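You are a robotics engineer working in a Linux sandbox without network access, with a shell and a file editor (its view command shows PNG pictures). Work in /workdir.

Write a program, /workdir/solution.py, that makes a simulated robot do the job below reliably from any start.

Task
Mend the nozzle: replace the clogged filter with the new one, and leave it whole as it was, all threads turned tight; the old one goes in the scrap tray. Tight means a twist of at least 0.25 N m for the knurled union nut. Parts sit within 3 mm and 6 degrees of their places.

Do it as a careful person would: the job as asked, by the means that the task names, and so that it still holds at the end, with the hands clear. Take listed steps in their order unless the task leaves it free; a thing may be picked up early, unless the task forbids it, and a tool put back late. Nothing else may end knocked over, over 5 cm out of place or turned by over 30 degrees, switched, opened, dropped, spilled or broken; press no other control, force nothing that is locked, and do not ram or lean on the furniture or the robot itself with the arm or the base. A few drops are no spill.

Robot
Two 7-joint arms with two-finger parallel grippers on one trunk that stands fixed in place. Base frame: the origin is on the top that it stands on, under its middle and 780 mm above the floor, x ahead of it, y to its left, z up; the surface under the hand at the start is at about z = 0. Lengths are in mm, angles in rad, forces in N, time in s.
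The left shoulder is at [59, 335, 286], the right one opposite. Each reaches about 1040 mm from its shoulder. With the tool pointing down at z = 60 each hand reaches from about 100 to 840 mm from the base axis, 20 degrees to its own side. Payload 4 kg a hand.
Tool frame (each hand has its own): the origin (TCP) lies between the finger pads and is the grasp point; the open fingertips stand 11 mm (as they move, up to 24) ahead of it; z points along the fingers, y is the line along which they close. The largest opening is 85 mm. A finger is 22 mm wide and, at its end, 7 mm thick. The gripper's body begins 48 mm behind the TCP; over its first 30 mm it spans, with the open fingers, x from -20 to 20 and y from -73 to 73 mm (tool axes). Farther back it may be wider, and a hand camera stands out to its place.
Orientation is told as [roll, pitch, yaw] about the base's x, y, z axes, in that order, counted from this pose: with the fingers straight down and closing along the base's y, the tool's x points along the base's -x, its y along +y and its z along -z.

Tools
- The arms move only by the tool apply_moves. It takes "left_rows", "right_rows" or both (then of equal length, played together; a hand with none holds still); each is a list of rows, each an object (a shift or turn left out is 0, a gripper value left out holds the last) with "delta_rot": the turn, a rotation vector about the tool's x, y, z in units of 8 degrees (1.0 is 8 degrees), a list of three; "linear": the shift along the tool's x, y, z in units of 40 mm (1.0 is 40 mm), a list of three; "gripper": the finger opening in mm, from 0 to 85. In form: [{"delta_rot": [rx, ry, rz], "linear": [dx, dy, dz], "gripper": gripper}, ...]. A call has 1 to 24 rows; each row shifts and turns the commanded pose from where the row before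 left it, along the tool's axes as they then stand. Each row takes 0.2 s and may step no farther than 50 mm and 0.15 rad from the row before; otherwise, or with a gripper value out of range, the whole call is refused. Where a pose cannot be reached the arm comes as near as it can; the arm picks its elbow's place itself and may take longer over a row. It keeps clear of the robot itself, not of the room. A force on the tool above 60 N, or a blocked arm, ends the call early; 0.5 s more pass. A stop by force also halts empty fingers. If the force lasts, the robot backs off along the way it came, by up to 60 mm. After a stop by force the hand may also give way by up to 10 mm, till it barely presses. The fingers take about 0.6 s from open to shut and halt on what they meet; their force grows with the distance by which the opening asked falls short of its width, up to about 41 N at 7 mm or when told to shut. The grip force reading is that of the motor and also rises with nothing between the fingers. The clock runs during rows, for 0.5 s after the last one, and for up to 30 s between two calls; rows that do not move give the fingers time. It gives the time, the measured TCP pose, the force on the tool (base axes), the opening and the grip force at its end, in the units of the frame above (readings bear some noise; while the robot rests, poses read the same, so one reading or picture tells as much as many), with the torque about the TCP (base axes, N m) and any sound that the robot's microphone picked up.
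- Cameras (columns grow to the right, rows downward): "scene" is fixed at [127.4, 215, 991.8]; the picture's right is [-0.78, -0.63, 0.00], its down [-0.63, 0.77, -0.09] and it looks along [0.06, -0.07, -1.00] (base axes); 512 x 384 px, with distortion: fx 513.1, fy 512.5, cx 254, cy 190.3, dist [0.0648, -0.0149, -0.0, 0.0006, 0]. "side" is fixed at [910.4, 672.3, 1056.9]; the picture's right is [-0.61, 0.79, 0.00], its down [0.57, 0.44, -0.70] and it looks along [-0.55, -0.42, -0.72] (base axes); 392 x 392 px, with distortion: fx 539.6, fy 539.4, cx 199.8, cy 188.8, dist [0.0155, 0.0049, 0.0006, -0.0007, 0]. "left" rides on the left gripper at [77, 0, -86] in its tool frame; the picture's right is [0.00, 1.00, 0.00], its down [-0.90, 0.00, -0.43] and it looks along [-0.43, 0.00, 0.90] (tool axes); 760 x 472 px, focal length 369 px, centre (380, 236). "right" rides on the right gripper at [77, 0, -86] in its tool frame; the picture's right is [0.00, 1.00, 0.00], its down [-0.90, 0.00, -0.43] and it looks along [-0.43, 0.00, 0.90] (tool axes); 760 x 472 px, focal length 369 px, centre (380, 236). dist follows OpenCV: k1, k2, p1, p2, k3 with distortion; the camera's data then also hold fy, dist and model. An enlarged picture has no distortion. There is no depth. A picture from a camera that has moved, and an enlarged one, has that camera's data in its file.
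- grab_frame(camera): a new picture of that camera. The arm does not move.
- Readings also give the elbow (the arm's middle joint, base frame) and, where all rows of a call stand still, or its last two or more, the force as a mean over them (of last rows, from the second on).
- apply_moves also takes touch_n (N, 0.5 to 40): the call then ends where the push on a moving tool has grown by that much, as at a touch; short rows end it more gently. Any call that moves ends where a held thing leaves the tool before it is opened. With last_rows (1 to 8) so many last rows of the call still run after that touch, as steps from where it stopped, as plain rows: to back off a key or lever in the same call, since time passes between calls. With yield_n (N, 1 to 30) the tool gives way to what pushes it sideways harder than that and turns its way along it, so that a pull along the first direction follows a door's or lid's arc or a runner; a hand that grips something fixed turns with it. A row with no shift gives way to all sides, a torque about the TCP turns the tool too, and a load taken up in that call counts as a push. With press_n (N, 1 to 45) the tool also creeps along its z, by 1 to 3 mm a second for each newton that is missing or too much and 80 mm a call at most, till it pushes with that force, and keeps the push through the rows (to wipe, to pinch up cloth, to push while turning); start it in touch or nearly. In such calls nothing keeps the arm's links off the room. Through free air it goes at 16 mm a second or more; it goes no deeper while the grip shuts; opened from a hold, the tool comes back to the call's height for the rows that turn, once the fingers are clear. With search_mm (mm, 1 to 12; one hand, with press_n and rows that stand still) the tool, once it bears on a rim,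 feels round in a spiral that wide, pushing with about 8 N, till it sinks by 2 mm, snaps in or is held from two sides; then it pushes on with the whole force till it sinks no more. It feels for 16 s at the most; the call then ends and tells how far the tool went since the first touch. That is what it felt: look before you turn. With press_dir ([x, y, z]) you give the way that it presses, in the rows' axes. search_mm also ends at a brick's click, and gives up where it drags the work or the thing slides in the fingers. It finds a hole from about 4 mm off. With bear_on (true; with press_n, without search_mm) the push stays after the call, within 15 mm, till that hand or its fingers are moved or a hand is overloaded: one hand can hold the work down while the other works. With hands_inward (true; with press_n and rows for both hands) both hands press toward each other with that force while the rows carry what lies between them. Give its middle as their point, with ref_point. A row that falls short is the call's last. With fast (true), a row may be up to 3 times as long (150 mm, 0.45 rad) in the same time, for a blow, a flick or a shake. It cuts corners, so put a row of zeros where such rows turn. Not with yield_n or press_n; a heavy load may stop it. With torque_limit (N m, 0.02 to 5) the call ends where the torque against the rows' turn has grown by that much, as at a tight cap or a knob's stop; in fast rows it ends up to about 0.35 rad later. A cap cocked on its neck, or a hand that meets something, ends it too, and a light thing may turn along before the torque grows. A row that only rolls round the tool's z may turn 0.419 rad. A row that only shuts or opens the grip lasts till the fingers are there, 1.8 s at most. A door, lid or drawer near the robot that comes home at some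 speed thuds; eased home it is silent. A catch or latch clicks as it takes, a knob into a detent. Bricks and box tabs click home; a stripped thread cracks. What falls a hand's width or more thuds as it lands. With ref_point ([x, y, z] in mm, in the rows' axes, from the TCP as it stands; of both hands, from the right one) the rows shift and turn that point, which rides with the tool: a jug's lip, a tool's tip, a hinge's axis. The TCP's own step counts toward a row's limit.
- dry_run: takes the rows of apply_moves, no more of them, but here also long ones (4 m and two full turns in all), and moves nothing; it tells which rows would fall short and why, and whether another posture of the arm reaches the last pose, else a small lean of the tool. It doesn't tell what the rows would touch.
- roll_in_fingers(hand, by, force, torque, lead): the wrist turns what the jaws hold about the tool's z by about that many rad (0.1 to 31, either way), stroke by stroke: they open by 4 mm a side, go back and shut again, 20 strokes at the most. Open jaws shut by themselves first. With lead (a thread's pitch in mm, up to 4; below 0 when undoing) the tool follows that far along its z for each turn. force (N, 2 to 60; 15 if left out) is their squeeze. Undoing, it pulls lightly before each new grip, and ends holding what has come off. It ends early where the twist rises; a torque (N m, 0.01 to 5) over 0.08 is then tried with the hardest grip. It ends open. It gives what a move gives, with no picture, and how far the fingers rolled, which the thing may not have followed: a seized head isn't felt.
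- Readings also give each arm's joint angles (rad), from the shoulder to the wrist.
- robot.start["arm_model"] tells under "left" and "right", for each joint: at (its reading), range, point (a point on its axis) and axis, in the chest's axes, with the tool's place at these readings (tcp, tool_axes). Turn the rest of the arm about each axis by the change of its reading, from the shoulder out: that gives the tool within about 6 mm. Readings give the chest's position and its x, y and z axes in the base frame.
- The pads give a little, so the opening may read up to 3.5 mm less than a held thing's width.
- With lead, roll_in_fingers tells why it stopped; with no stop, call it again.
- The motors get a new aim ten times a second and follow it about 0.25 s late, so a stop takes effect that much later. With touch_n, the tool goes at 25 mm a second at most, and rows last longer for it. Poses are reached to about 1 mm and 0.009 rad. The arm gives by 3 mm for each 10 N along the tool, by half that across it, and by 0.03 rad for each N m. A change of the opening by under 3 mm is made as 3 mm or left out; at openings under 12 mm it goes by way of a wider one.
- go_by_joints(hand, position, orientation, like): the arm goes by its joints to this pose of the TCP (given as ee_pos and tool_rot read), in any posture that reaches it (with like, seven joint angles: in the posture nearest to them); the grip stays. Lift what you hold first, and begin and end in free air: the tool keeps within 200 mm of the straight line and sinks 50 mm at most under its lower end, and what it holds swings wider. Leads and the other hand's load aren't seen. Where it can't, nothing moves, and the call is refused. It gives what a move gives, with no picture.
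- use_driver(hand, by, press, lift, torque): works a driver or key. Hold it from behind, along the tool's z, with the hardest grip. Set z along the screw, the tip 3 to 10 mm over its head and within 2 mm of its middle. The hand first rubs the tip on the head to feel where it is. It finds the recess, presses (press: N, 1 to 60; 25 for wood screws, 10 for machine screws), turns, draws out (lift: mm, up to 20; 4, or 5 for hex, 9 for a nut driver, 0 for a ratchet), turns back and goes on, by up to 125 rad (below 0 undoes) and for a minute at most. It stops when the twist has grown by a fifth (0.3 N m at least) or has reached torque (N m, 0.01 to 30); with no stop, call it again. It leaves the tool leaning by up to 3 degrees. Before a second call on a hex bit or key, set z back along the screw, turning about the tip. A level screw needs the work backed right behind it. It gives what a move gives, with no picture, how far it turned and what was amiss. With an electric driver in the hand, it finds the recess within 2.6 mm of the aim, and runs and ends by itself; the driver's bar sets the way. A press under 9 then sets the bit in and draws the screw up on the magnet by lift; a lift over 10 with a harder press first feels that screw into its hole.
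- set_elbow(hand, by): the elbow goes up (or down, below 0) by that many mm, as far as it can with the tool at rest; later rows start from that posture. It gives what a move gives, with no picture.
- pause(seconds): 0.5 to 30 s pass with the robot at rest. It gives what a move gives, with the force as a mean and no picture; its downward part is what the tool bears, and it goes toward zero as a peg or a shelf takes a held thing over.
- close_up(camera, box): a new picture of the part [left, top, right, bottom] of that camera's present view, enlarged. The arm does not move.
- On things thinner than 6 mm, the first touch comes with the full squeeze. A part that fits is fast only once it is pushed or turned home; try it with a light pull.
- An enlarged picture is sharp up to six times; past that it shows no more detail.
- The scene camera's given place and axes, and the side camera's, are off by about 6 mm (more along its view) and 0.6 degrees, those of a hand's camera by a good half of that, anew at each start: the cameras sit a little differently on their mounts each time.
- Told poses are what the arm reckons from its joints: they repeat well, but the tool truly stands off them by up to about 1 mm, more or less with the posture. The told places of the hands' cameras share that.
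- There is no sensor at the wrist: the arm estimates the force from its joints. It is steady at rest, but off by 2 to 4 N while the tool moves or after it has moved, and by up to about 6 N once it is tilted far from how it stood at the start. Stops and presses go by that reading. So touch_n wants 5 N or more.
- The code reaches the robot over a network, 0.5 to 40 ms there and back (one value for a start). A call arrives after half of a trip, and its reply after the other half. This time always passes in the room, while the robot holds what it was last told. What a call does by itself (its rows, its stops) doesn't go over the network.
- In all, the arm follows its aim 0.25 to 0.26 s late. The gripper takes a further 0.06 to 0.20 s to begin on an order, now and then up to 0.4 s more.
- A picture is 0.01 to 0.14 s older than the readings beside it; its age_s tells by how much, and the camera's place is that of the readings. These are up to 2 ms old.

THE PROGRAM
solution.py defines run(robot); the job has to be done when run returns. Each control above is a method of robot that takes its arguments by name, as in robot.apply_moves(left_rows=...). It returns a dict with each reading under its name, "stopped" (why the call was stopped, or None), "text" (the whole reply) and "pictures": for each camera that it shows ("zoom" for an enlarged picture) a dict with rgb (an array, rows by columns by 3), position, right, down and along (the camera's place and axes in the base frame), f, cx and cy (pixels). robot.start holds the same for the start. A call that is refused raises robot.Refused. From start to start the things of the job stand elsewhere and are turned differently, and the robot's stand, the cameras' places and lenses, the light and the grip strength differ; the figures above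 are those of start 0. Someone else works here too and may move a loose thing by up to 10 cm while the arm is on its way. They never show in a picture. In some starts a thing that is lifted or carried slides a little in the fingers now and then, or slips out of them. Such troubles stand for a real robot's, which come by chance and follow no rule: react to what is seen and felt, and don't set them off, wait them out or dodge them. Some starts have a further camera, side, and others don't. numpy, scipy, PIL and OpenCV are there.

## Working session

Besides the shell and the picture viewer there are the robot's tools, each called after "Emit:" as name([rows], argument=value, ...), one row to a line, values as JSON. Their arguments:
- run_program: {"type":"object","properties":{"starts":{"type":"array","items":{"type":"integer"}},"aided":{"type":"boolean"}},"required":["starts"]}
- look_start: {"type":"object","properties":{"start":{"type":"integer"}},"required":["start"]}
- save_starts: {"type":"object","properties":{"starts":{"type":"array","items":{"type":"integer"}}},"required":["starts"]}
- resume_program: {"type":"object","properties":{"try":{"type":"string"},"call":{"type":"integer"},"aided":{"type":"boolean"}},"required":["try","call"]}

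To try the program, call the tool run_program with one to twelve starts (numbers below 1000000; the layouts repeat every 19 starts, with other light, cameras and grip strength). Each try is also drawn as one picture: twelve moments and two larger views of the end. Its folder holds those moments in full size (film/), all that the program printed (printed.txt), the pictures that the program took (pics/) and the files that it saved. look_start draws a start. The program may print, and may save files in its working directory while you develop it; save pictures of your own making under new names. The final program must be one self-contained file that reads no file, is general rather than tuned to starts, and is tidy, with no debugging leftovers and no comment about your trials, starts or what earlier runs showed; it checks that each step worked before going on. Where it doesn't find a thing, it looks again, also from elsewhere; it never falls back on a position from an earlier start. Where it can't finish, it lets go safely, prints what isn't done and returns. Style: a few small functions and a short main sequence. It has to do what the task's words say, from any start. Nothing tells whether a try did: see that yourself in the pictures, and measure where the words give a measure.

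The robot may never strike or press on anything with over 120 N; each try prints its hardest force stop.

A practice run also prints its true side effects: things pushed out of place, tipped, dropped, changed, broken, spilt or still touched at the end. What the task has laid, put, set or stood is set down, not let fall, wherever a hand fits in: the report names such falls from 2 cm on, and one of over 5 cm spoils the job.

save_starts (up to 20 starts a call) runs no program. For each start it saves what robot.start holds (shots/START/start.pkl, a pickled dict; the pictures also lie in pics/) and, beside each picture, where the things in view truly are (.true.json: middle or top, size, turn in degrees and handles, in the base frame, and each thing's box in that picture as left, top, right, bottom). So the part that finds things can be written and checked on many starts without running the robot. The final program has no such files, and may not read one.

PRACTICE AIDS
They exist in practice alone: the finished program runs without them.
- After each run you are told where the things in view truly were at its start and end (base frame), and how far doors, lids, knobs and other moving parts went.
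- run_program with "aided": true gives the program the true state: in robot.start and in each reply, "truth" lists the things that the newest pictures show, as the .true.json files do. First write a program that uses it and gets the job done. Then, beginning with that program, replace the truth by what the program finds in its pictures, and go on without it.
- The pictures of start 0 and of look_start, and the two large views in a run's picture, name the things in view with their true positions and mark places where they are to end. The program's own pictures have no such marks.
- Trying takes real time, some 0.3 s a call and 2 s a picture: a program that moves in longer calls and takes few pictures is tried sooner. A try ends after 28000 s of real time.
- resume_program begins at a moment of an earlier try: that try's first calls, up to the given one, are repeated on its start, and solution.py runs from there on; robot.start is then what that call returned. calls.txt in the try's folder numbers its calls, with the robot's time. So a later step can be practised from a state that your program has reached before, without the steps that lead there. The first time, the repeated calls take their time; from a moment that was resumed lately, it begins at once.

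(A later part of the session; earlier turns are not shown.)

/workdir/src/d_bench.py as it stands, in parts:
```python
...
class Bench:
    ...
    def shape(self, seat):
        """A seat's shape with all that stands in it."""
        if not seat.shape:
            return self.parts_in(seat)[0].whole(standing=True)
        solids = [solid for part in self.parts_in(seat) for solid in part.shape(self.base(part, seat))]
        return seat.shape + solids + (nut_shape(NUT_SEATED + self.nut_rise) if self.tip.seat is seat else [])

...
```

Emit:
run_program(starts=[1010,1011,1012,1013,1014,1015,1016,1017,1018,1021])

```text
start 1010: the program ran to its end; ended at 347 s after 218 calls; force stops 0; side effects: none; picture: runs/031_start1010/film.png
truly, at the start (base frame, mm): nozzle holder middle [209.0, 241.0, 32.0], turned -115.0 degrees; new filter middle [215.0, 418.0, 27.0], turned -58.0 degrees; nozzle tip middle [209.0, 241.0, 93.0], turned -115.0 degrees; knurled union nut middle [209.0, 241.0, 65.0], turned -115.0 degrees; scrap tray top [344.0, 358.0, 4.0], turned -95.0 degrees; second near bristle tips middle [464.0, 12.0, 147.0], slid to -0.0 (shut 0.0, open 28.0); first near bristle tips middle [464.0, 44.0, 147.0], slid to -0.0 (shut 0.0, open 28.0); near nipper jaw middle [507.0, 18.0, 171.0], turned to 7.0 degrees (shut 0.0, open 7.0); first left bristle tips middle [483.0, 69.0, 148.0], slid to -0.0 (shut 0.0, open 28.0); far nipper jaw middle [517.0, 18.0, 171.0], turned to 7.0 degrees (shut 0.0, open 7.0); second near bristle tuft middle [464.0, 12.0, 115.0], turned to -0.0 degrees (shut 0.0, open 50.0); first near bristle tuft middle [464.0, 44.0, 115.0], turned to 0.0 degrees (shut 0.0, open 50.0); second left bristle tips middle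 [517.0, 65.0, 148.0], slid to -0.0 (shut 0.0, open 28.0); first left bristle tuft middle [483.0, 69.0, 116.0], turned to 0.0 degrees (shut 0.0, open 50.0); first far bristle tips middle [546.0, 50.0, 148.0], slid to -0.0 (shut 0.0, open 28.0); second far bristle tips middle [552.0, 19.0, 148.0], slid to -0.0 (shut 0.0, open 28.0)
truly, at the end (base frame, mm): nozzle holder middle [210.0, 241.0, 32.0], turned -120.0 degrees; new filter middle [210.0, 241.0, 71.0], turned -48.0 degrees; nozzle tip middle [210.0, 241.0, 93.0], turned -175.0 degrees; knurled union nut middle [210.0, 241.0, 65.0], turned 13.0 degrees; clogged filter middle [345.0, 359.0, 27.0], turned -176.0 degrees; scrap tray top [344.0, 358.0, 4.0], turned -95.0 degrees; air hose middle [439.0, -283.0, 82.0]; pressure knob middle [350.0, -580.0, 112.0], turned to 200.0 degrees (shut 0.0, open 280.0); good bin middle [360.0, 560.0, 30.0], turned -88.0 degrees; finished component middle [401.0, -257.0, 27.0], turned -90.0 degrees; terminal block middle [456.0, -343.0, 7.0], turned -82.0 degrees; terminal block middle [474.0, -364.0, 7.0], turned -72.0 degrees; finished component middle [444.0, -256.0, 27.0], turned -91.0 degrees; air hose middle [537.0, -312.0, 34.0]; reject bin middle [360.0, 690.0, 30.0], turned -90.0 degrees; finished component middle [401.0, -224.0, 27.0], turned -91.0 degrees
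truly, parts that move: second near bristle tips slides from 0 (shut) to 28 (open) mm: -0 at the start, -0 to -0 on the way, -0 at the end; first near bristle tips slides from 0 (shut) to 28 (open) mm: -0 at the start, -0 to -0 on the way, -0 at the end; near nipper jaw turns from 0 (shut) to 7 (open) degrees: 7 at the start, 7 to 7 on the way, 7 at the end; first left bristle tips slides from 0 (shut) to 28 (open) mm: -0 at the start, -0 to -0 on the way, -0 at the end; far nipper jaw turns from 0 (shut) to 7 (open) degrees: 7 at the start, 7 to 7 on the way, 7 at the end; second near bristle tuft turns from 0 (shut) to 50 (open) degrees: -0 at the start, -0 to -0 on the way, -0 at the end; first near bristle tuft turns from 0 (shut) to 50 (open) degrees: 0 at the start, 0 to 0 on the way, 0 at the end; second left bristle tips slides from 0 (shut) to 28 (open) mm: -0 at the start, -0 to -0 on the way, -0 at the end
The nozzle tip slipped out of the fingers; trying again.
The nozzle tip slipped out of the fingers; trying again.
The nozzle tip was not where it had been; trying again.
The nozzle is mended.

start 1011: the program ran to its end; ended at 304 s after 183 calls; force stops 0; side effects: none; picture: runs/031_start1011/film.png
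truly, at the start (base frame, mm): nozzle holder middle [193.0, 190.0, 32.0], turned -133.0 degrees; new filter middle [215.0, 355.0, 27.0], turned -81.0 degrees; nozzle tip middle [193.0, 190.0, 93.0], turned -133.0 degrees; knurled union nut middle [193.0, 190.0, 65.0], turned -133.0 degrees; scrap tray top [335.0, 286.0, 4.0], turned 86.0 degrees; first near bristle tips middle [464.0, -56.0, 147.0], slid to -0.0 (shut 0.0, open 28.0); first left bristle tips middle [483.0, -31.0, 148.0], slid to -0.0 (shut 0.0, open 28.0); near nipper jaw middle [507.0, -82.0, 171.0], turned to 7.0 degrees (shut 0.0, open 7.0); second near bristle tips middle [464.0, -88.0, 147.0], slid to -0.0 (shut 0.0, open 28.0); far nipper jaw middle [517.0, -82.0, 171.0], turned to 7.0 degrees (shut 0.0, open 7.0); second left bristle tips middle [517.0, -35.0, 148.0], slid to -0.0 (shut 0.0, open 28.0); first left bristle tuft middle [483.0, -31.0, 116.0], turned to 0.0 degrees (shut 0.0, open 50.0); first near bristle tuft middle [464.0, -56.0, 115.0], turned to 0.0 degrees (shut 0.0, open 50.0); second near bristle tuft middle [464.0, -88.0, 115.0], turned to -0.0 degrees (shut 0.0, open 50.0); first far bristle tips middle [546.0, -50.0, 148.0], slid to -0.0 (shut 0.0, open 28.0); second left bristle tuft middle [517.0, -35.0, 116.0], turned to 0.0 degrees (shut 0.0, open 50.0)
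truly, at the end (base frame, mm): nozzle holder middle [193.0, 190.0, 32.0], turned -133.0 degrees; new filter middle [193.0, 190.0, 71.0], turned -81.0 degrees; nozzle tip middle [193.0, 190.0, 93.0], turned -104.0 degrees; knurled union nut middle [193.0, 190.0, 65.0], turned 82.0 degrees; clogged filter middle [334.0, 286.0, 27.0], turned -133.0 degrees; scrap tray top [335.0, 286.0, 4.0], turned 86.0 degrees; air hose middle [439.0, -383.0, 82.0]; finished component middle [401.0, -357.0, 27.0], turned -90.0 degrees; finished component middle [444.0, -357.0, 27.0], turned -91.0 degrees; finished component middle [401.0, -324.0, 27.0], turned -91.0 degrees; finished component middle [358.0, -291.0, 27.0], turned -88.0 degrees; finished component middle [444.0, -291.0, 27.0], turned -88.0 degrees; reject bin middle [360.0, 590.0, 30.0], turned -90.0 degrees; upper front blister tray middle [336.0, -291.0, 26.0], turned -90.0 degrees; finished component middle [401.0, -258.0, 27.0], turned -89.0 degrees; air hose middle [537.0, -412.0, 34.0]
truly, parts that move: first near bristle tips slides from 0 (shut) to 28 (open) mm: -0 at the start, -0 to -0 on the way, -0 at the end; first left bristle tips slides from 0 (shut) to 28 (open) mm: -0 at the start, -0 to -0 on the way, -0 at the end; near nipper jaw turns from 0 (shut) to 7 (open) degrees: 7 at the start, 7 to 7 on the way, 7 at the end; second near bristle tips slides from 0 (shut) to 28 (open) mm: -0 at the start, -0 to -0 on the way, -0 at the end; far nipper jaw turns from 0 (shut) to 7 (open) degrees: 7 at the start, 7 to 7 on the way, 7 at the end; second left bristle tips slides from 0 (shut) to 28 (open) mm: -0 at the start, -0 to -0 on the way, -0 at the end; first left bristle tuft turns from 0 (shut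) to 50 (open) degrees: 0 at the start, 0 to 0 on the way, 0 at the end; first near bristle tuft turns from 0 (shut) to 50 (open) degrees: 0 at the start, 0 to 0 on the way, 0 at the end
The nozzle is mended.

start 1012: the program ran to its end; ended at 386 s after 225 calls; force stops 0; side effects: none; picture: runs/031_start1012/film.png
truly, at the start (base frame, mm): nozzle holder middle [242.0, 254.0, 32.0], turned -39.0 degrees; new filter middle [211.0, 400.0, 27.0], turned -68.0 degrees; nozzle tip middle [242.0, 254.0, 93.0], turned -39.0 degrees; knurled union nut middle [242.0, 254.0, 65.0], turned -39.0 degrees; scrap tray top [347.0, 408.0, 4.0], turned -83.0 degrees; first near bristle tips middle [464.0, 44.0, 147.0], slid to -0.0 (shut 0.0, open 28.0); second near bristle tips middle [464.0, 12.0, 147.0], slid to -0.0 (shut 0.0, open 28.0); near nipper jaw middle [507.0, 18.0, 171.0], turned to 7.0 degrees (shut 0.0, open 7.0); first left bristle tips middle [483.0, 69.0, 148.0], slid to -0.0 (shut 0.0, open 28.0); far nipper jaw middle [517.0, 18.0, 171.0], turned to 7.0 degrees (shut 0.0, open 7.0); second left bristle tips middle [517.0, 65.0, 148.0], slid to -0.0 (shut 0.0, open 28.0); first near bristle tuft middle [464.0, 44.0, 115.0], turned to 0.0 degrees (shut 0.0, open 50.0); second near bristle tuft middle [464.0, 12.0, 115.0], turned to -0.0 degrees (shut 0.0, open 50.0); first left bristle tuft middle [483.0, 69.0, 116.0], turned to 0.0 degrees (shut 0.0, open 50.0); first far bristle tips middle [546.0, 50.0, 148.0], slid to -0.0 (shut 0.0, open 28.0); second far bristle tips middle [552.0, 19.0, 148.0], slid to -0.0 (shut 0.0, open 28.0)
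truly, at the end (base frame, mm): nozzle holder middle [242.0, 254.0, 32.0], turned -39.0 degrees; new filter middle [242.0, 255.0, 71.0], turned 133.0 degrees; nozzle tip middle [242.0, 254.0, 93.0], turned -25.0 degrees; knurled union nut middle [242.0, 254.0, 65.0], turned 168.0 degrees; clogged filter middle [347.0, 407.0, 27.0], turned -9.0 degrees; scrap tray top [347.0, 408.0, 4.0], turned -83.0 degrees; air hose middle [439.0, -283.0, 82.0]; pressure knob middle [350.0, -580.0, 112.0], turned to 200.0 degrees (shut 0.0, open 280.0); good bin middle [360.0, 560.0, 30.0], turned -88.0 degrees; finished component middle [401.0, -257.0, 27.0], turned -90.0 degrees; terminal block middle [456.0, -344.0, 7.0], turned -82.0 degrees; finished component middle [444.0, -257.0, 27.0], turned -91.0 degrees; terminal block middle [474.0, -364.0, 7.0], turned -72.0 degrees; reject bin middle [360.0, 690.0, 30.0], turned -90.0 degrees; air hose middle [537.0, -312.0, 34.0]; finished component middle [401.0, -224.0, 27.0], turned -91.0 degrees
truly, parts that move: first near bristle tips slides from 0 (shut) to 28 (open) mm: -0 at the start, -0 to -0 on the way, -0 at the end; second near bristle tips slides from 0 (shut) to 28 (open) mm: -0 at the start, -0 to -0 on the way, -0 at the end; near nipper jaw turns from 0 (shut) to 7 (open) degrees: 7 at the start, 7 to 7 on the way, 7 at the end; first left bristle tips slides from 0 (shut) to 28 (open) mm: -0 at the start, -0 to -0 on the way, -0 at the end; far nipper jaw turns from 0 (shut) to 7 (open) degrees: 7 at the start, 7 to 7 on the way, 7 at the end; second left bristle tips slides from 0 (shut) to 28 (open) mm: -0 at the start, -0 to -0 on the way, -0 at the end; first near bristle tuft turns from 0 (shut) to 50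 (open) degrees: 0 at the start, 0 to 0 on the way, 0 at the end; second near bristle tuft turns from 0 (shut) to 50 (open) degrees: -0 at the start, -0 to -0 on the way, -0 at the end
The new filter slipped out of the fingers; trying again.
The new filter was not in the filter stand; trying again.
The nozzle is mended.

start 1013: the program ran to its end; ended at 352 s after 198 calls; force stops 0; side effects: none; picture: runs/031_start1013/film.png
truly, at the start (base frame, mm): nozzle holder middle [257.0, 264.0, 32.0], turned -78.0 degrees; new filter middle [183.0, 550.0, 27.0], turned -100.0 degrees; nozzle tip middle [257.0, 264.0, 93.0], turned -78.0 degrees; knurled union nut middle [257.0, 264.0, 65.0], turned -78.0 degrees; scrap tray top [310.0, 520.0, 4.0], turned -73.0 degrees; near nipper jaw middle [457.0, 118.0, 171.0], turned to 7.0 degrees (shut 0.0, open 7.0); far nipper jaw middle [467.0, 118.0, 171.0], turned to 7.0 degrees (shut 0.0, open 7.0); second near bristle tips middle [414.0, 112.0, 147.0], slid to -0.0 (shut 0.0, open 28.0); second far bristle tips middle [502.0, 119.0, 148.0], slid to -0.0 (shut 0.0, open 28.0); first near bristle tips middle [414.0, 144.0, 147.0], slid to -0.0 (shut 0.0, open 28.0); first far bristle tips middle [496.0, 150.0, 148.0], slid to -0.0 (shut 0.0, open 28.0); second left bristle tips middle [467.0, 165.0, 148.0], slid to -0.0 (shut 0.0, open 28.0); first left bristle tips middle [433.0, 169.0, 148.0], slid to -0.0 (shut 0.0, open 28.0); second near bristle tuft middle [414.0, 112.0, 115.0], turned to -0.0 degrees (shut 0.0, open 50.0); second far bristle tuft middle [502.0, 119.0, 115.0], turned to -0.0 degrees (shut 0.0, open 50.0); first near bristle tuft middle [414.0, 144.0, 115.0], turned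 to 0.0 degrees (shut 0.0, open 50.0)
truly, at the end (base frame, mm): nozzle holder middle [257.0, 264.0, 32.0], turned -79.0 degrees; new filter middle [257.0, 264.0, 71.0], turned -160.0 degrees; nozzle tip middle [257.0, 264.0, 93.0], turned -78.0 degrees; knurled union nut middle [257.0, 264.0, 65.0], turned 108.0 degrees; scrap tray top [310.0, 520.0, 4.0], turned -73.0 degrees; pressure knob middle [300.0, -480.0, 112.0], turned to 200.0 degrees (shut 0.0, open 280.0); good bin middle [310.0, 660.0, 30.0], turned -88.0 degrees; air hose middle [389.0, -183.0, 82.0]; orange tray middle [310.0, 520.0, 14.0], turned -73.0 degrees; filter stand middle [183.0, 550.0, 7.0], turned -100.0 degrees; air valve middle [300.0, -603.0, 100.0], turned to 90.0 degrees (shut 0.0, open 90.0); terminal block middle [424.0, -264.0, 7.0], turned -72.0 degrees; terminal block middle [406.0, -244.0, 7.0], turned -82.0 degrees; air hose middle [487.0, -212.0, 34.0]; reject bin middle [310.0, 790.0, 30.0], turned -90.0 degrees; ink pad middle [460.0, 545.0, 8.0], turned -90.0 degrees
truly, parts that move: near nipper jaw turns from 0 (shut) to 7 (open) degrees: 7 at the start, 7 to 7 on the way, 7 at the end; far nipper jaw turns from 0 (shut) to 7 (open) degrees: 7 at the start, 7 to 7 on the way, 7 at the end; second near bristle tips slides from 0 (shut) to 28 (open) mm: -0 at the start, -0 to -0 on the way, -0 at the end; second far bristle tips slides from 0 (shut) to 28 (open) mm: -0 at the start, -0 to -0 on the way, -0 at the end; first near bristle tips slides from 0 (shut) to 28 (open) mm: -0 at the start, -0 to -0 on the way, -0 at the end; first far bristle tips slides from 0 (shut) to 28 (open) mm: -0 at the start, -0 to -0 on the way, -0 at the end; second left bristle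 tips slides from 0 (shut) to 28 (open) mm: -0 at the start, -0 to -0 on the way, -0 at the end; first left bristle tips slides from 0 (shut) to 28 (open) mm: -0 at the start, -0 to -0 on the way, -0 at the end
The nozzle is mended.

start 1014: the program ran to its end; ended at 329 s after 201 calls; force stops 0; side effects: none; picture: runs/031_start1014/film.png
truly, at the start (base frame, mm): nozzle holder middle [234.0, 23.0, 32.0], turned -158.0 degrees; new filter middle [246.0, 237.0, 27.0], turned -106.0 degrees; nozzle tip middle [234.0, 23.0, 93.0], turned -158.0 degrees; knurled union nut middle [234.0, 23.0, 65.0], turned -158.0 degrees; scrap tray top [353.0, 178.0, 4.0], turned -77.0 degrees; first near bristle tips middle [464.0, -156.0, 147.0], slid to -0.0 (shut 0.0, open 28.0); first left bristle tips middle [483.0, -131.0, 148.0], slid to -0.0 (shut 0.0, open 28.0); near nipper jaw middle [507.0, -182.0, 171.0], turned to 7.0 degrees (shut 0.0, open 7.0); second near bristle tips middle [464.0, -188.0, 147.0], slid to -0.0 (shut 0.0, open 28.0); far nipper jaw middle [517.0, -182.0, 171.0], turned to 7.0 degrees (shut 0.0, open 7.0); second left bristle tips middle [517.0, -135.0, 148.0], slid to -0.0 (shut 0.0, open 28.0); first left bristle tuft middle [483.0, -131.0, 116.0], turned to 0.0 degrees (shut 0.0, open 50.0); first near bristle tuft middle [464.0, -156.0, 115.0], turned to 0.0 degrees (shut 0.0, open 50.0); first far bristle tips middle [546.0, -150.0, 148.0], slid to -0.0 (shut 0.0, open 28.0); second near bristle tuft middle [464.0, -188.0, 115.0], turned to -0.0 degrees (shut 0.0, open 50.0); second left bristle tuft middle [517.0, -135.0, 116.0], turned to 0.0 degrees (shut 0.0, open 50.0)
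truly, at the end (base frame, mm): nozzle holder middle [234.0, 23.0, 32.0], turned -158.0 degrees; new filter middle [234.0, 23.0, 71.0], turned -121.0 degrees; nozzle tip middle [234.0, 23.0, 93.0], turned -98.0 degrees; knurled union nut middle [234.0, 23.0, 65.0], turned 91.0 degrees; clogged filter middle [356.0, 179.0, 27.0], turned -113.0 degrees; scrap tray top [353.0, 178.0, 4.0], turned -77.0 degrees; air hose middle [439.0, -483.0, 82.0]; second near bristle tips middle [464.0, -188.0, 147.0], slid to -0.0 (shut 0.0, open 28.0); near nipper jaw middle [507.0, -182.0, 171.0], turned to 7.0 degrees (shut 0.0, open 7.0); far nipper jaw middle [517.0, -182.0, 171.0], turned to 7.0 degrees (shut 0.0, open 7.0); finished component middle [401.0, -358.0, 27.0], turned -89.0 degrees; finished component middle [358.0, -391.0, 27.0], turned -88.0 degrees; finished component middle [401.0, -424.0, 27.0], turned -91.0 degrees; second near bristle tuft middle [464.0, -188.0, 115.0], turned to -0.0 degrees (shut 0.0, open 50.0); finished component middle [444.0, -390.0, 27.0], turned -88.0 degrees; finished component middle [444.0, -357.0, 27.0], turned -89.0 degrees
truly, parts that move: first near bristle tips slides from 0 (shut) to 28 (open) mm: -0 at the start, -0 to -0 on the way, -0 at the end; first left bristle tips slides from 0 (shut) to 28 (open) mm: -0 at the start, -0 to -0 on the way, -0 at the end; near nipper jaw turns from 0 (shut) to 7 (open) degrees: 7 at the start, 7 to 7 on the way, 7 at the end; second near bristle tips slides from 0 (shut) to 28 (open) mm: -0 at the start, -0 to -0 on the way, -0 at the end; far nipper jaw turns from 0 (shut) to 7 (open) degrees: 7 at the start, 7 to 7 on the way, 7 at the end; second left bristle tips slides from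 0 (shut) to 28 (open) mm: -0 at the start, -0 to -0 on the way, -0 at the end; first left bristle tuft turns from 0 (shut) to 50 (open) degrees: 0 at the start, 0 to 0 on the way, 0 at the end; first near bristle tuft turns from 0 (shut) to 50 (open) degrees: 0 at the start, 0 to 0 on the way, 0 at the end
The nozzle is mended.

start 1015: the program ran to its end; ended at 361 s after 226 calls; force stops 0; side effects: none; picture: runs/031_start1015/film.png
truly, at the start (base frame, mm): nozzle holder middle [137.0, -31.0, 32.0], turned -115.0 degrees; new filter middle [182.0, 131.0, 27.0], turned -101.0 degrees; nozzle tip middle [137.0, -31.0, 93.0], turned -115.0 degrees; knurled union nut middle [137.0, -31.0, 65.0], turned -115.0 degrees; scrap tray top [302.0, 158.0, 4.0], turned 143.0 degrees; first left bristle tips middle [433.0, -181.0, 148.0], slid to -0.0 (shut 0.0, open 28.0); first near bristle tips middle [414.0, -206.0, 147.0], slid to -0.0 (shut 0.0, open 28.0); second left bristle tips middle [467.0, -185.0, 148.0], slid to -0.0 (shut 0.0, open 28.0); near nipper jaw middle [457.0, -232.0, 171.0], turned to 7.0 degrees (shut 0.0, open 7.0); far nipper jaw middle [467.0, -232.0, 171.0], turned to 7.0 degrees (shut 0.0, open 7.0); second near bristle tips middle [414.0, -238.0, 147.0], slid to -0.0 (shut 0.0, open 28.0); first left bristle tuft middle [433.0, -181.0, 116.0], turned to 0.0 degrees (shut 0.0, open 50.0); first far bristle tips middle [496.0, -200.0, 148.0], slid to -0.0 (shut 0.0, open 28.0); first near bristle tuft middle [414.0, -206.0, 115.0], turned to 0.0 degrees (shut 0.0, open 50.0); second left bristle tuft middle [467.0, -185.0, 116.0], turned to 0.0 degrees (shut 0.0, open 50.0); bench power switch middle [583.0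, 235.0, 60.0], turned to 90.0 degrees (shut 0.0, open 90.0)
truly, at the end (base frame, mm): nozzle holder middle [137.0, -31.0, 32.0], turned -116.0 degrees; new filter middle [137.0, -32.0, 71.0], turned 139.0 degrees; nozzle tip middle [138.0, -31.0, 93.0], turned -25.0 degrees; knurled union nut middle [137.0, -31.0, 65.0], turned 160.0 degrees; clogged filter middle [301.0, 160.0, 27.0], turned -70.0 degrees; scrap tray top [302.0, 158.0, 4.0], turned 143.0 degrees; near nipper jaw middle [457.0, -232.0, 171.0], turned to 7.0 degrees (shut 0.0, open 7.0); far nipper jaw middle [467.0, -232.0, 171.0], turned to 7.0 degrees (shut 0.0, open 7.0); second near bristle tips middle [414.0, -238.0, 147.0], slid to -0.0 (shut 0.0, open 28.0); first near bristle tips middle [414.0, -206.0, 147.0], slid to -0.0 (shut 0.0, open 28.0); second near bristle tuft middle [414.0, -238.0, 115.0], turned to -0.0 degrees (shut 0.0, open 50.0); second far bristle tips middle [502.0, -231.0, 148.0], slid to -0.0 (shut 0.0, open 28.0); first left bristle tips middle [433.0, -181.0, 148.0], slid to -0.0 (shut 0.0, open 28.0); first near bristle tuft middle [414.0, -206.0, 115.0], turned to 0.0 degrees (shut 0.0, open 50.0); first far bristle tips middle [496.0, -200.0, 148.0], slid to -0.0 (shut 0.0, open 28.0); second left bristle tips middle [467.0, -185.0, 148.0], slid to -0.0 (shut 0.0, open 28.0)
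truly, parts that move: first left bristle tips slides from 0 (shut) to 28 (open) mm: -0 at the start, -0 to -0 on the way, -0 at the end; first near bristle tips slides from 0 (shut) to 28 (open) mm: -0 at the start, -0 to -0 on the way, -0 at the end; second left bristle tips slides from 0 (shut) to 28 (open) mm: -0 at the start, -0 to -0 on the way, -0 at the end; near nipper jaw turns from 0 (shut) to 7 (open) degrees: 7 at the start, 7 to 7 on the way, 7 at the end; far nipper jaw turns from 0 (shut) to 7 (open) degrees: 7 at the start, 7 to 7 on the way, 7 at the end; second near bristle tips slides from 0 (shut) to 28 (open) mm: -0 at the start, -0 to -0 on the way, -0 at the end; first left bristle tuft turns from 0 (shut) to 50 (open) degrees: 0 at the start, 0 to 0 on the way, 0 at the end; first far bristle tips slides from 0 (shut) to 28 (open) mm: -0 at the start, -0 to -0 on the way, -0 at the end
The nozzle is mended.

start 1016: the program ran to its end; ended at 337 s after 207 calls; force stops 0; side effects: none; picture: runs/031_start1016/film.png
truly, at the start (base frame, mm): nozzle holder middle [158.0, 19.0, 32.0], turned -151.0 degrees; new filter middle [242.0, 191.0, 27.0], turned -87.0 degrees; nozzle tip middle [158.0, 19.0, 93.0], turned -151.0 degrees; knurled union nut middle [158.0, 19.0, 65.0], turned -151.0 degrees; scrap tray top [357.0, 164.0, 4.0], turned 77.0 degrees; first left bristle tips middle [483.0, -131.0, 148.0], slid to -0.0 (shut 0.0, open 28.0); first near bristle tips middle [464.0, -156.0, 147.0], slid to -0.0 (shut 0.0, open 28.0); first left bristle tuft middle [483.0, -131.0, 116.0], turned to 0.0 degrees (shut 0.0, open 50.0); second left bristle tips middle [517.0, -135.0, 148.0], slid to -0.0 (shut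 0.0, open 28.0); first near bristle tuft middle [464.0, -156.0, 115.0], turned to 0.0 degrees (shut 0.0, open 50.0); second near bristle tips middle [464.0, -188.0, 147.0], slid to -0.0 (shut 0.0, open 28.0); near nipper jaw middle [507.0, -182.0, 171.0], turned to 7.0 degrees (shut 0.0, open 7.0); far nipper jaw middle [517.0, -182.0, 171.0], turned to 7.0 degrees (shut 0.0, open 7.0); second left bristle tuft middle [517.0, -135.0, 116.0], turned to 0.0 degrees (shut 0.0, open 50.0); second near bristle tuft middle [464.0, -188.0, 115.0], turned to -0.0 degrees (shut 0.0, open 50.0); first far bristle tips middle [546.0, -150.0, 148.0], slid to -0.0 (shut 0.0, open 28.0)
truly, at the end (base frame, mm): nozzle holder middle [158.0, 19.0, 32.0], turned -151.0 degrees; new filter middle [158.0, 18.0, 71.0], turned -133.0 degrees; nozzle tip middle [158.0, 18.0, 93.0], turned -76.0 degrees; knurled union nut middle [158.0, 19.0, 65.0], turned 111.0 degrees; clogged filter middle [357.0, 163.0, 27.0], turned -121.0 degrees; scrap tray top [357.0, 164.0, 4.0], turned 77.0 degrees; air hose middle [439.0, -483.0, 82.0]; second near bristle tips middle [464.0, -188.0, 147.0], slid to -0.0 (shut 0.0, open 28.0); near nipper jaw middle [507.0, -182.0, 171.0], turned to 7.0 degrees (shut 0.0, open 7.0); far nipper jaw middle [517.0, -182.0, 171.0], turned to 7.0 degrees (shut 0.0, open 7.0); finished component middle [401.0, -358.0, 27.0], turned -89.0 degrees; second near bristle tuft middle [464.0, -188.0, 115.0], turned to -0.0 degrees (shut 0.0, open 50.0); finished component middle [358.0, -391.0, 27.0], turned -88.0 degrees; finished component middle [401.0, -424.0, 27.0], turned -91.0 degrees; finished component middle [444.0, -391.0, 27.0], turned -88.0 degrees; finished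 component middle [444.0, -358.0, 27.0], turned -89.0 degrees
truly, parts that move: first left bristle tips slides from 0 (shut) to 28 (open) mm: -0 at the start, -0 to -0 on the way, -0 at the end; first near bristle tips slides from 0 (shut) to 28 (open) mm: -0 at the start, -0 to -0 on the way, -0 at the end; first left bristle tuft turns from 0 (shut) to 50 (open) degrees: 0 at the start, 0 to 0 on the way, 0 at the end; second left bristle tips slides from 0 (shut) to 28 (open) mm: -0 at the start, -0 to -0 on the way, -0 at the end; first near bristle tuft turns from 0 (shut) to 50 (open) degrees: 0 at the start, 0 to 0 on the way, 0 at the end; second near bristle tips slides from 0 (shut) to 28 (open) mm: -0 at the start, -0 to -0 on the way, -0 at the end; near nipper jaw turns from 0 (shut) to 7 (open) degrees: 7 at the start, 7 to 7 on the way, 7 at the end; far nipper jaw turns from 0 (shut) to 7 (open) degrees: 7 at the start, 7 to 7 on the way, 7 at the end
The nozzle is mended.

start 1017: the program ran to its end; ended at 306 s after 191 calls; force stops 0; side effects: none; picture: runs/031_start1017/film.png
truly, at the start (base frame, mm): nozzle holder middle [297.0, 432.0, 32.0], turned -67.0 degrees; new filter middle [211.0, 628.0, 27.0], turned -119.0 degrees; nozzle tip middle [297.0, 432.0, 93.0], turned -67.0 degrees; knurled union nut middle [297.0, 432.0, 65.0], turned -67.0 degrees; scrap tray top [357.0, 597.0, 4.0], turned -74.0 degrees; near nipper jaw middle [507.0, 218.0, 171.0], turned to 7.0 degrees (shut 0.0, open 7.0); far nipper jaw middle [517.0, 218.0, 171.0], turned to 7.0 degrees (shut 0.0, open 7.0); second near bristle tips middle [464.0, 212.0, 147.0], slid to -0.0 (shut 0.0, open 28.0); first near bristle tips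 middle [464.0, 244.0, 147.0], slid to -0.0 (shut 0.0, open 28.0); second near bristle tuft middle [464.0, 212.0, 115.0], turned to -0.0 degrees (shut 0.0, open 50.0); second far bristle tips middle [552.0, 219.0, 148.0], slid to -0.0 (shut 0.0, open 28.0); first left bristle tips middle [483.0, 269.0, 148.0], slid to -0.0 (shut 0.0, open 28.0); first near bristle tuft middle [464.0, 244.0, 115.0], turned to 0.0 degrees (shut 0.0, open 50.0); first far bristle tips middle [546.0, 250.0, 148.0], slid to -0.0 (shut 0.0, open 28.0); second left bristle tips middle [517.0, 265.0, 148.0], slid to -0.0 (shut 0.0, open 28.0); first left bristle tuft middle [483.0, 269.0, 116.0], turned to 0.0 degrees (shut 0.0, open 50.0)
truly, at the end (base frame, mm): nozzle holder middle [297.0, 432.0, 32.0], turned -67.0 degrees; new filter middle [297.0, 432.0, 71.0], turned -164.0 degrees; nozzle tip middle [298.0, 432.0, 93.0], turned -35.0 degrees; knurled union nut middle [297.0, 432.0, 65.0], turned 149.0 degrees; clogged filter middle [356.0, 597.0, 27.0], turned -52.0 degrees; scrap tray top [357.0, 597.0, 4.0], turned -74.0 degrees; pressure knob middle [350.0, -380.0, 112.0], turned to 200.0 degrees (shut 0.0, open 280.0); air valve middle [350.0, -503.0, 100.0], turned to 90.0 degrees (shut 0.0, open 90.0); filter stand middle [211.0, 628.0, 7.0], turned -118.0 degrees; orange tray middle [357.0, 597.0, 14.0], turned -74.0 degrees; good bin middle [360.0, 760.0, 30.0], turned -88.0 degrees; pliers middle [217.0, -382.0, 8.0], turned -86.0 degrees; dusting brush middle [570.0, -500.0, 8.0], turned 5.0 degrees; air hose middle [439.0, -83.0, 82.0]; raw component middle [468.0, 487.0, 7.0], turned -83.0 degrees; ink pad middle [510.0, 645.0, 8.0], turned -90.0 degrees
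truly, parts that move: near nipper jaw turns from 0 (shut) to 7 (open) degrees: 7 at the start, 7 to 7 on the way, 7 at the end; far nipper jaw turns from 0 (shut) to 7 (open) degrees: 7 at the start, 7 to 7 on the way, 7 at the end; second near bristle tips slides from 0 (shut) to 28 (open) mm: -0 at the start, -0 to -0 on the way, -0 at the end; first near bristle tips slides from 0 (shut) to 28 (open) mm: -0 at the start, -0 to -0 on the way, -0 at the end; second near bristle tuft turns from 0 (shut) to 50 (open) degrees: -0 at the start, -0 to -0 on the way, -0 at the end; second far bristle tips slides from 0 (shut) to 28 (open) mm: -0 at the start, -0 to -0 on the way, -0 at the end; first left bristle tips slides from 0 (shut) to 28 (open) mm: -0 at the start, -0 to -0 on the way, -0 at the end; first near bristle tuft turns from 0 (shut) to 50 (open) degrees: 0 at the start, 0 to 0 on the way, 0 at the end
The nozzle is mended.

start 1018: the program ran to its end; ended at 335 s after 195 calls; force stops 0; side effects: none; picture: runs/031_start1018/film.png
truly, at the start (base frame, mm): nozzle holder middle [308.0, 1.0, 32.0], turned -115.0 degrees; new filter middle [209.0, 185.0, 27.0], turned -67.0 degrees; nozzle tip middle [308.0, 1.0, 93.0], turned -115.0 degrees; knurled union nut middle [308.0, 1.0, 65.0], turned -115.0 degrees; scrap tray top [317.0, 166.0, 4.0], turned -95.0 degrees; near nipper jaw middle [457.0, -232.0, 171.0], turned to 7.0 degrees (shut 0.0, open 7.0); far nipper jaw middle [467.0, -232.0, 171.0], turned to 7.0 degrees (shut 0.0, open 7.0); first left bristle tips middle [433.0, -181.0, 148.0], slid to -0.0 (shut 0.0, open 28.0); second left bristle tips middle [467.0, -185.0, 148.0], slid to -0.0 (shut 0.0, open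 28.0); first near bristle tips middle [414.0, -206.0, 147.0], slid to -0.0 (shut 0.0, open 28.0); first far bristle tips middle [496.0, -200.0, 148.0], slid to -0.0 (shut 0.0, open 28.0); second near bristle tips middle [414.0, -238.0, 147.0], slid to -0.0 (shut 0.0, open 28.0); second far bristle tips middle [502.0, -231.0, 148.0], slid to -0.0 (shut 0.0, open 28.0); first left bristle tuft middle [433.0, -181.0, 116.0], turned to 0.0 degrees (shut 0.0, open 50.0); second left bristle tuft middle [467.0, -185.0, 116.0], turned to 0.0 degrees (shut 0.0, open 50.0); first near bristle tuft middle [414.0, -206.0, 115.0], turned to 0.0 degrees (shut 0.0, open 50.0)
truly, at the end (base frame, mm): nozzle holder middle [308.0, 1.0, 32.0], turned -115.0 degrees; new filter middle [308.0, 0.0, 71.0], turned -112.0 degrees; nozzle tip middle [307.0, 1.0, 93.0], turned -117.0 degrees; knurled union nut middle [308.0, 1.0, 65.0], turned 71.0 degrees; clogged filter middle [317.0, 167.0, 27.0], turned -100.0 degrees; scrap tray top [317.0, 166.0, 4.0], turned -95.0 degrees; near nipper jaw middle [457.0, -232.0, 171.0], turned to 7.0 degrees (shut 0.0, open 7.0); far nipper jaw middle [467.0, -232.0, 171.0], turned to 7.0 degrees (shut 0.0, open 7.0); second near bristle tips middle [414.0, -238.0, 147.0], slid to -0.0 (shut 0.0, open 28.0); first near bristle tips middle [414.0, -206.0, 147.0], slid to -0.0 (shut 0.0, open 28.0); second near bristle tuft middle [414.0, -238.0, 115.0], turned to -0.0 degrees (shut 0.0, open 50.0); second far bristle tips middle [502.0, -231.0, 148.0], slid to -0.0 (shut 0.0, open 28.0); first left bristle tips middle [433.0, -181.0, 148.0], slid to -0.0 (shut 0.0, open 28.0); first near bristle tuft middle [414.0, -206.0, 115.0], turned to 0.0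 degrees (shut 0.0, open 50.0); first far bristle tips middle [496.0, -200.0, 148.0], slid to -0.0 (shut 0.0, open 28.0); second left bristle tips middle [467.0, -185.0, 148.0], slid to -0.0 (shut 0.0, open 28.0)
truly, parts that move: near nipper jaw turns from 0 (shut) to 7 (open) degrees: 7 at the start, 7 to 7 on the way, 7 at the end; far nipper jaw turns from 0 (shut) to 7 (open) degrees: 7 at the start, 7 to 7 on the way, 7 at the end; first left bristle tips slides from 0 (shut) to 28 (open) mm: -0 at the start, -0 to -0 on the way, -0 at the end; second left bristle tips slides from 0 (shut) to 28 (open) mm: -0 at the start, -0 to -0 on the way, -0 at the end; first near bristle tips slides from 0 (shut) to 28 (open) mm: -0 at the start, -0 to -0 on the way, -0 at the end; first far bristle tips slides from 0 (shut) to 28 (open) mm: -0 at the start, -0 to -0 on the way, -0 at the end; second near bristle tips slides from 0 (shut) to 28 (open) mm: -0 at the start, -0 to -0 on the way, -0 at the end; second far bristle tips slides from 0 (shut) to 28 (open) mm: -0 at the start, -0 to -0 on the way, -0 at the end
The nozzle is mended.

start 1021: the program ran to its end; ended at 390 s after 256 calls; force stops 0; side effects: none; picture: runs/031_start1021/film.png
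truly, at the start (base frame, mm): nozzle holder middle [188.0, 295.0, 32.0], turned -114.0 degrees; new filter middle [229.0, 422.0, 27.0], turned -86.0 degrees; nozzle tip middle [188.0, 295.0, 93.0], turned -114.0 degrees; knurled union nut middle [188.0, 295.0, 65.0], turned -114.0 degrees; scrap tray top [334.0, 368.0, 4.0], turned 76.0 degrees; first left bristle tips middle [483.0, 69.0, 148.0], slid to -0.0 (shut 0.0, open 28.0); first near bristle tips middle [464.0, 44.0, 147.0], slid to -0.0 (shut 0.0, open 28.0); near nipper jaw middle [507.0, 18.0, 171.0], turned to 7.0 degrees (shut 0.0, open 7.0); far nipper jaw middle [517.0, 18.0, 171.0], turned to 7.0 degrees (shut 0.0, open 7.0); second left bristle tips middle [517.0, 65.0, 148.0], slid to -0.0 (shut 0.0, open 28.0); second near bristle tips middle [464.0, 12.0, 147.0], slid to -0.0 (shut 0.0, open 28.0); first left bristle tuft middle [483.0, 69.0, 116.0], turned to 0.0 degrees (shut 0.0, open 50.0); first near bristle tuft middle [464.0, 44.0, 115.0], turned to 0.0 degrees (shut 0.0, open 50.0); first far bristle tips middle [546.0, 50.0, 148.0], slid to -0.0 (shut 0.0, open 28.0); second left bristle tuft middle [517.0, 65.0, 116.0], turned to 0.0 degrees (shut 0.0, open 50.0); second near bristle tuft middle [464.0, 12.0, 115.0], turned to -0.0 degrees (shut 0.0, open 50.0)
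truly, at the end (base frame, mm): nozzle holder middle [188.0, 295.0, 32.0], turned -114.0 degrees; new filter middle [188.0, 295.0, 71.0], turned -41.0 degrees; nozzle tip middle [188.0, 295.0, 93.0], turned 157.0 degrees; knurled union nut middle [188.0, 295.0, 65.0], turned -18.0 degrees; clogged filter middle [335.0, 368.0, 27.0], turned -129.0 degrees; scrap tray top [334.0, 368.0, 4.0], turned 76.0 degrees; air hose middle [439.0, -283.0, 82.0]; good bin middle [360.0, 560.0, 30.0], turned -88.0 degrees; finished component middle [401.0, -257.0, 27.0], turned -90.0 degrees; terminal block middle [456.0, -344.0, 7.0], turned -82.0 degrees; terminal block middle [474.0, -364.0, 7.0], turned -72.0 degrees; finished component middle [444.0, -257.0, 27.0], turned -91.0 degrees; air hose middle [537.0, -312.0, 34.0]; reject bin middle [360.0, 690.0, 30.0], turned -90.0 degrees; finished component middle [401.0, -224.0, 27.0], turned -91.0 degrees; finished component middle [498.0, -292.0, 3.0], turned -88.0 degrees
truly, parts that move: first left bristle tips slides from 0 (shut) to 28 (open) mm: -0 at the start, -0 to -0 on the way, -0 at the end; first near bristle tips slides from 0 (shut) to 28 (open) mm: -0 at the start, -0 to -0 on the way, -0 at the end; near nipper jaw turns from 0 (shut) to 7 (open) degrees: 7 at the start, 7 to 7 on the way, 7 at the end; far nipper jaw turns from 0 (shut) to 7 (open) degrees: 7 at the start, 7 to 7 on the way, 7 at the end; second left bristle tips slides from 0 (shut) to 28 (open) mm: -0 at the start, -0 to -0 on the way, -0 at the end; second near bristle tips slides from 0 (shut) to 28 (open) mm: -0 at the start, -0 to -0 on the way, -0 at the end; first left bristle tuft turns from 0 (shut) to 50 (open) degrees: 0 at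 the start, 0 to 0 on the way, 0 at the end; first near bristle tuft turns from 0 (shut) to 50 (open) degrees: 0 at the start, 0 to 0 on the way, 0 at the end
The nozzle is mended.
```

```bash
cd /workdir && cat > dev/sheet.py <<'E'
import sys,glob,cv2,numpy as np
out,d,a,b=sys.argv[1],sys.argv[2],int(sys.argv[3]),int(sys.argv[4])
fs=[f for f in sorted(glob.glob(d+'/pics/*.png')) if '/000_' not in f][a:b]
T=[]
for f in fs:
    im=cv2.imread(f); s=min(320/im.shape[1],200/im.shape[0]); im=cv2.resize(im,None,fx=s,fy=s,interpolation=cv2.INTER_AREA)
    t=np.zeros((200,320,3),np.uint8); t[:im.shape[0],:im.shape[1]]=im[:200,:320]
    cv2.putText(t,f.split('/')[-1][:-4],(2,14),0,0.5,(0,255,255),1); T.append(t)
while len(T)%4: T.append(T[0]*0)
cv2.imwrite(out,np.vstack([np.hstack(T[i:i+4]) for i in range(0,len(T),4)]))
E
for s in 1010 1012 1013; do ls runs/031_start$s/pics/*.png | wc -l; done
python dev/sheet.py /tmp/a.png runs/031_start1013 14 30; python dev/sheet.py /tmp/b.png runs/031_start1012 -20 999;  python dev/sheet.py /tmp/c.png runs/031_start1010 9 999
```

```text
34
40
34
```

View /tmp/a.png

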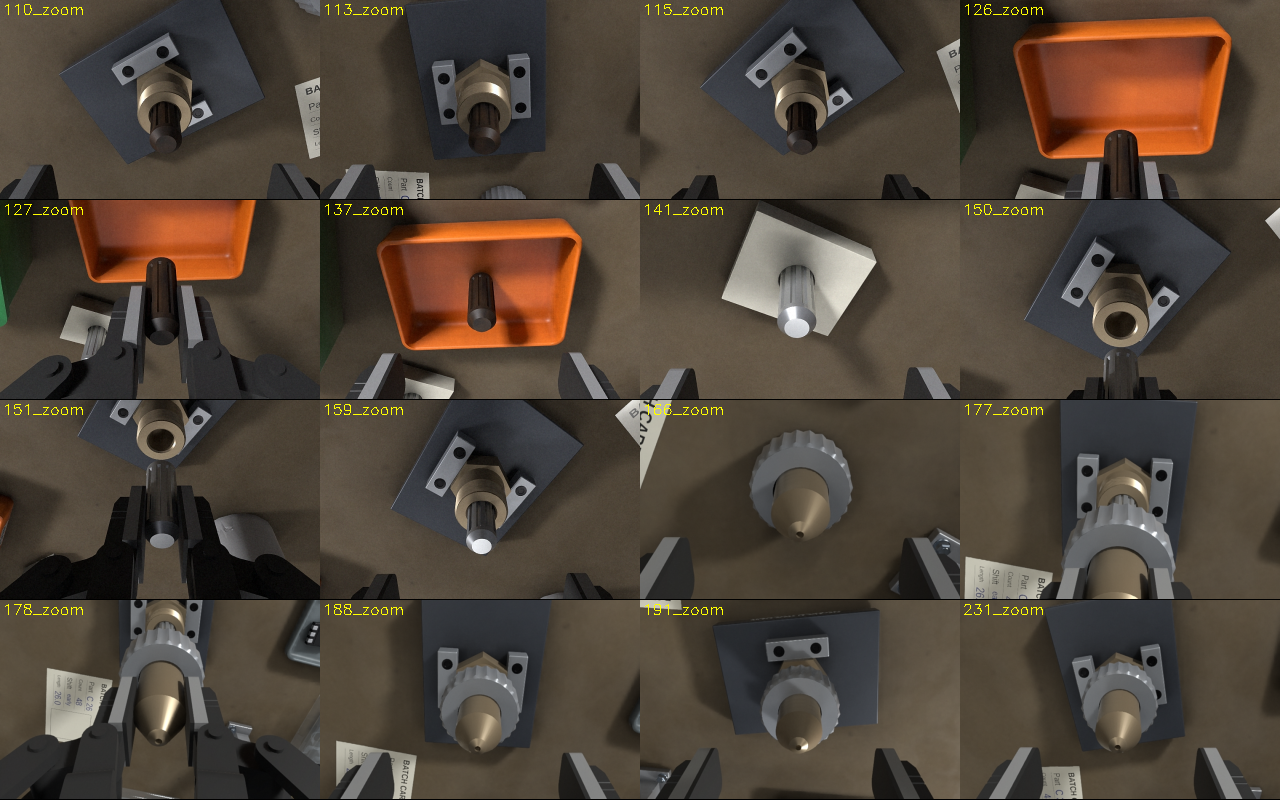

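View /tmp/b.png

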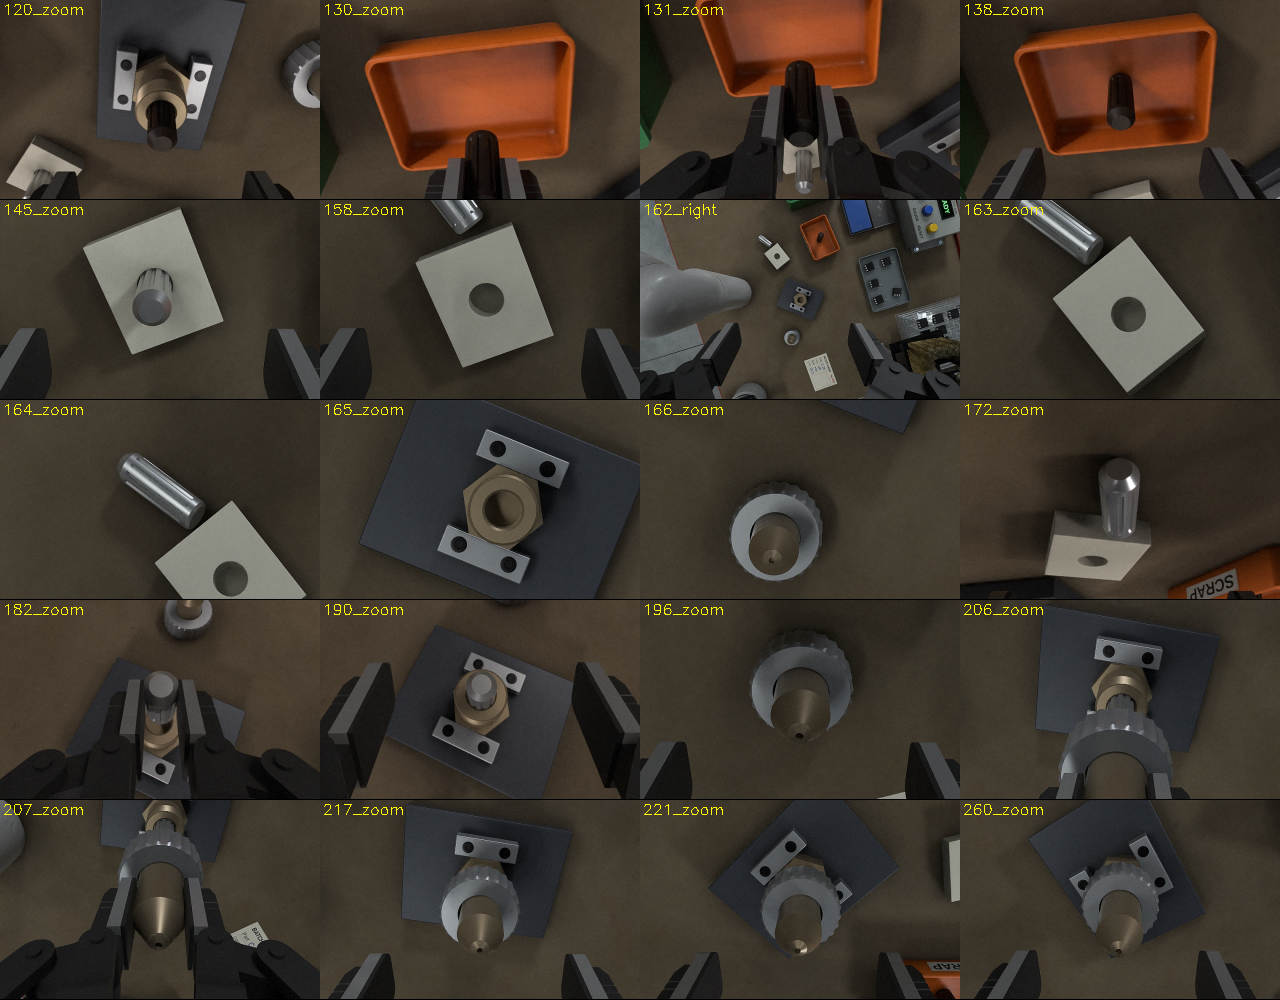

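View /tmp/c.png

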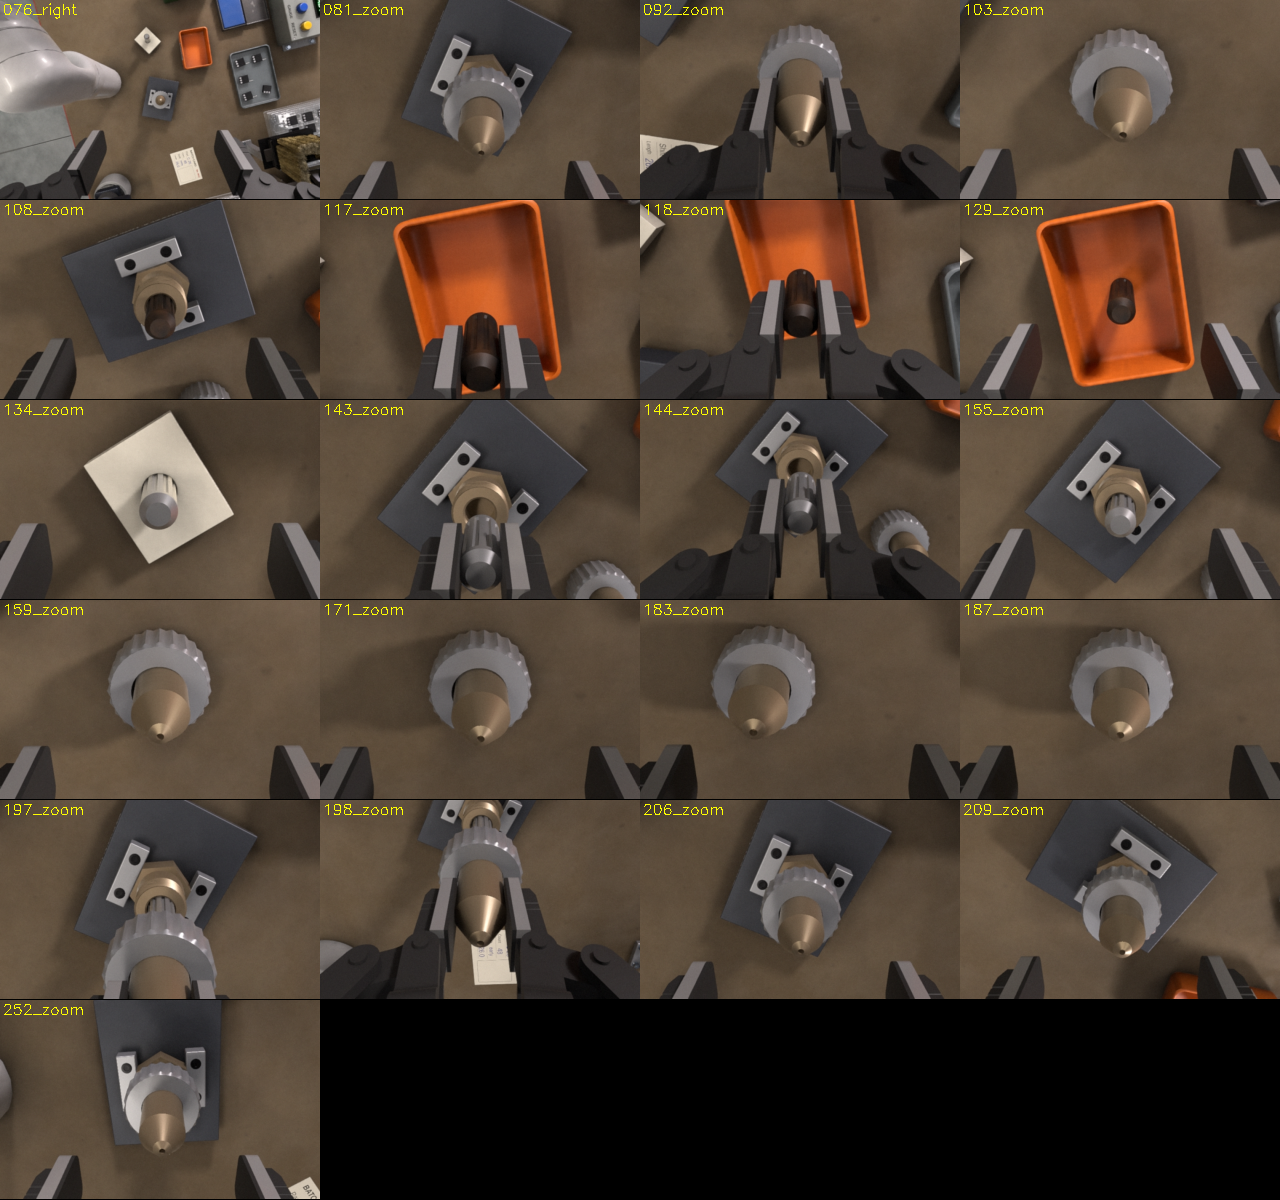

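```bash
cd /workdir && cat src/*.py > solution.py
```

```text
(no output)
```

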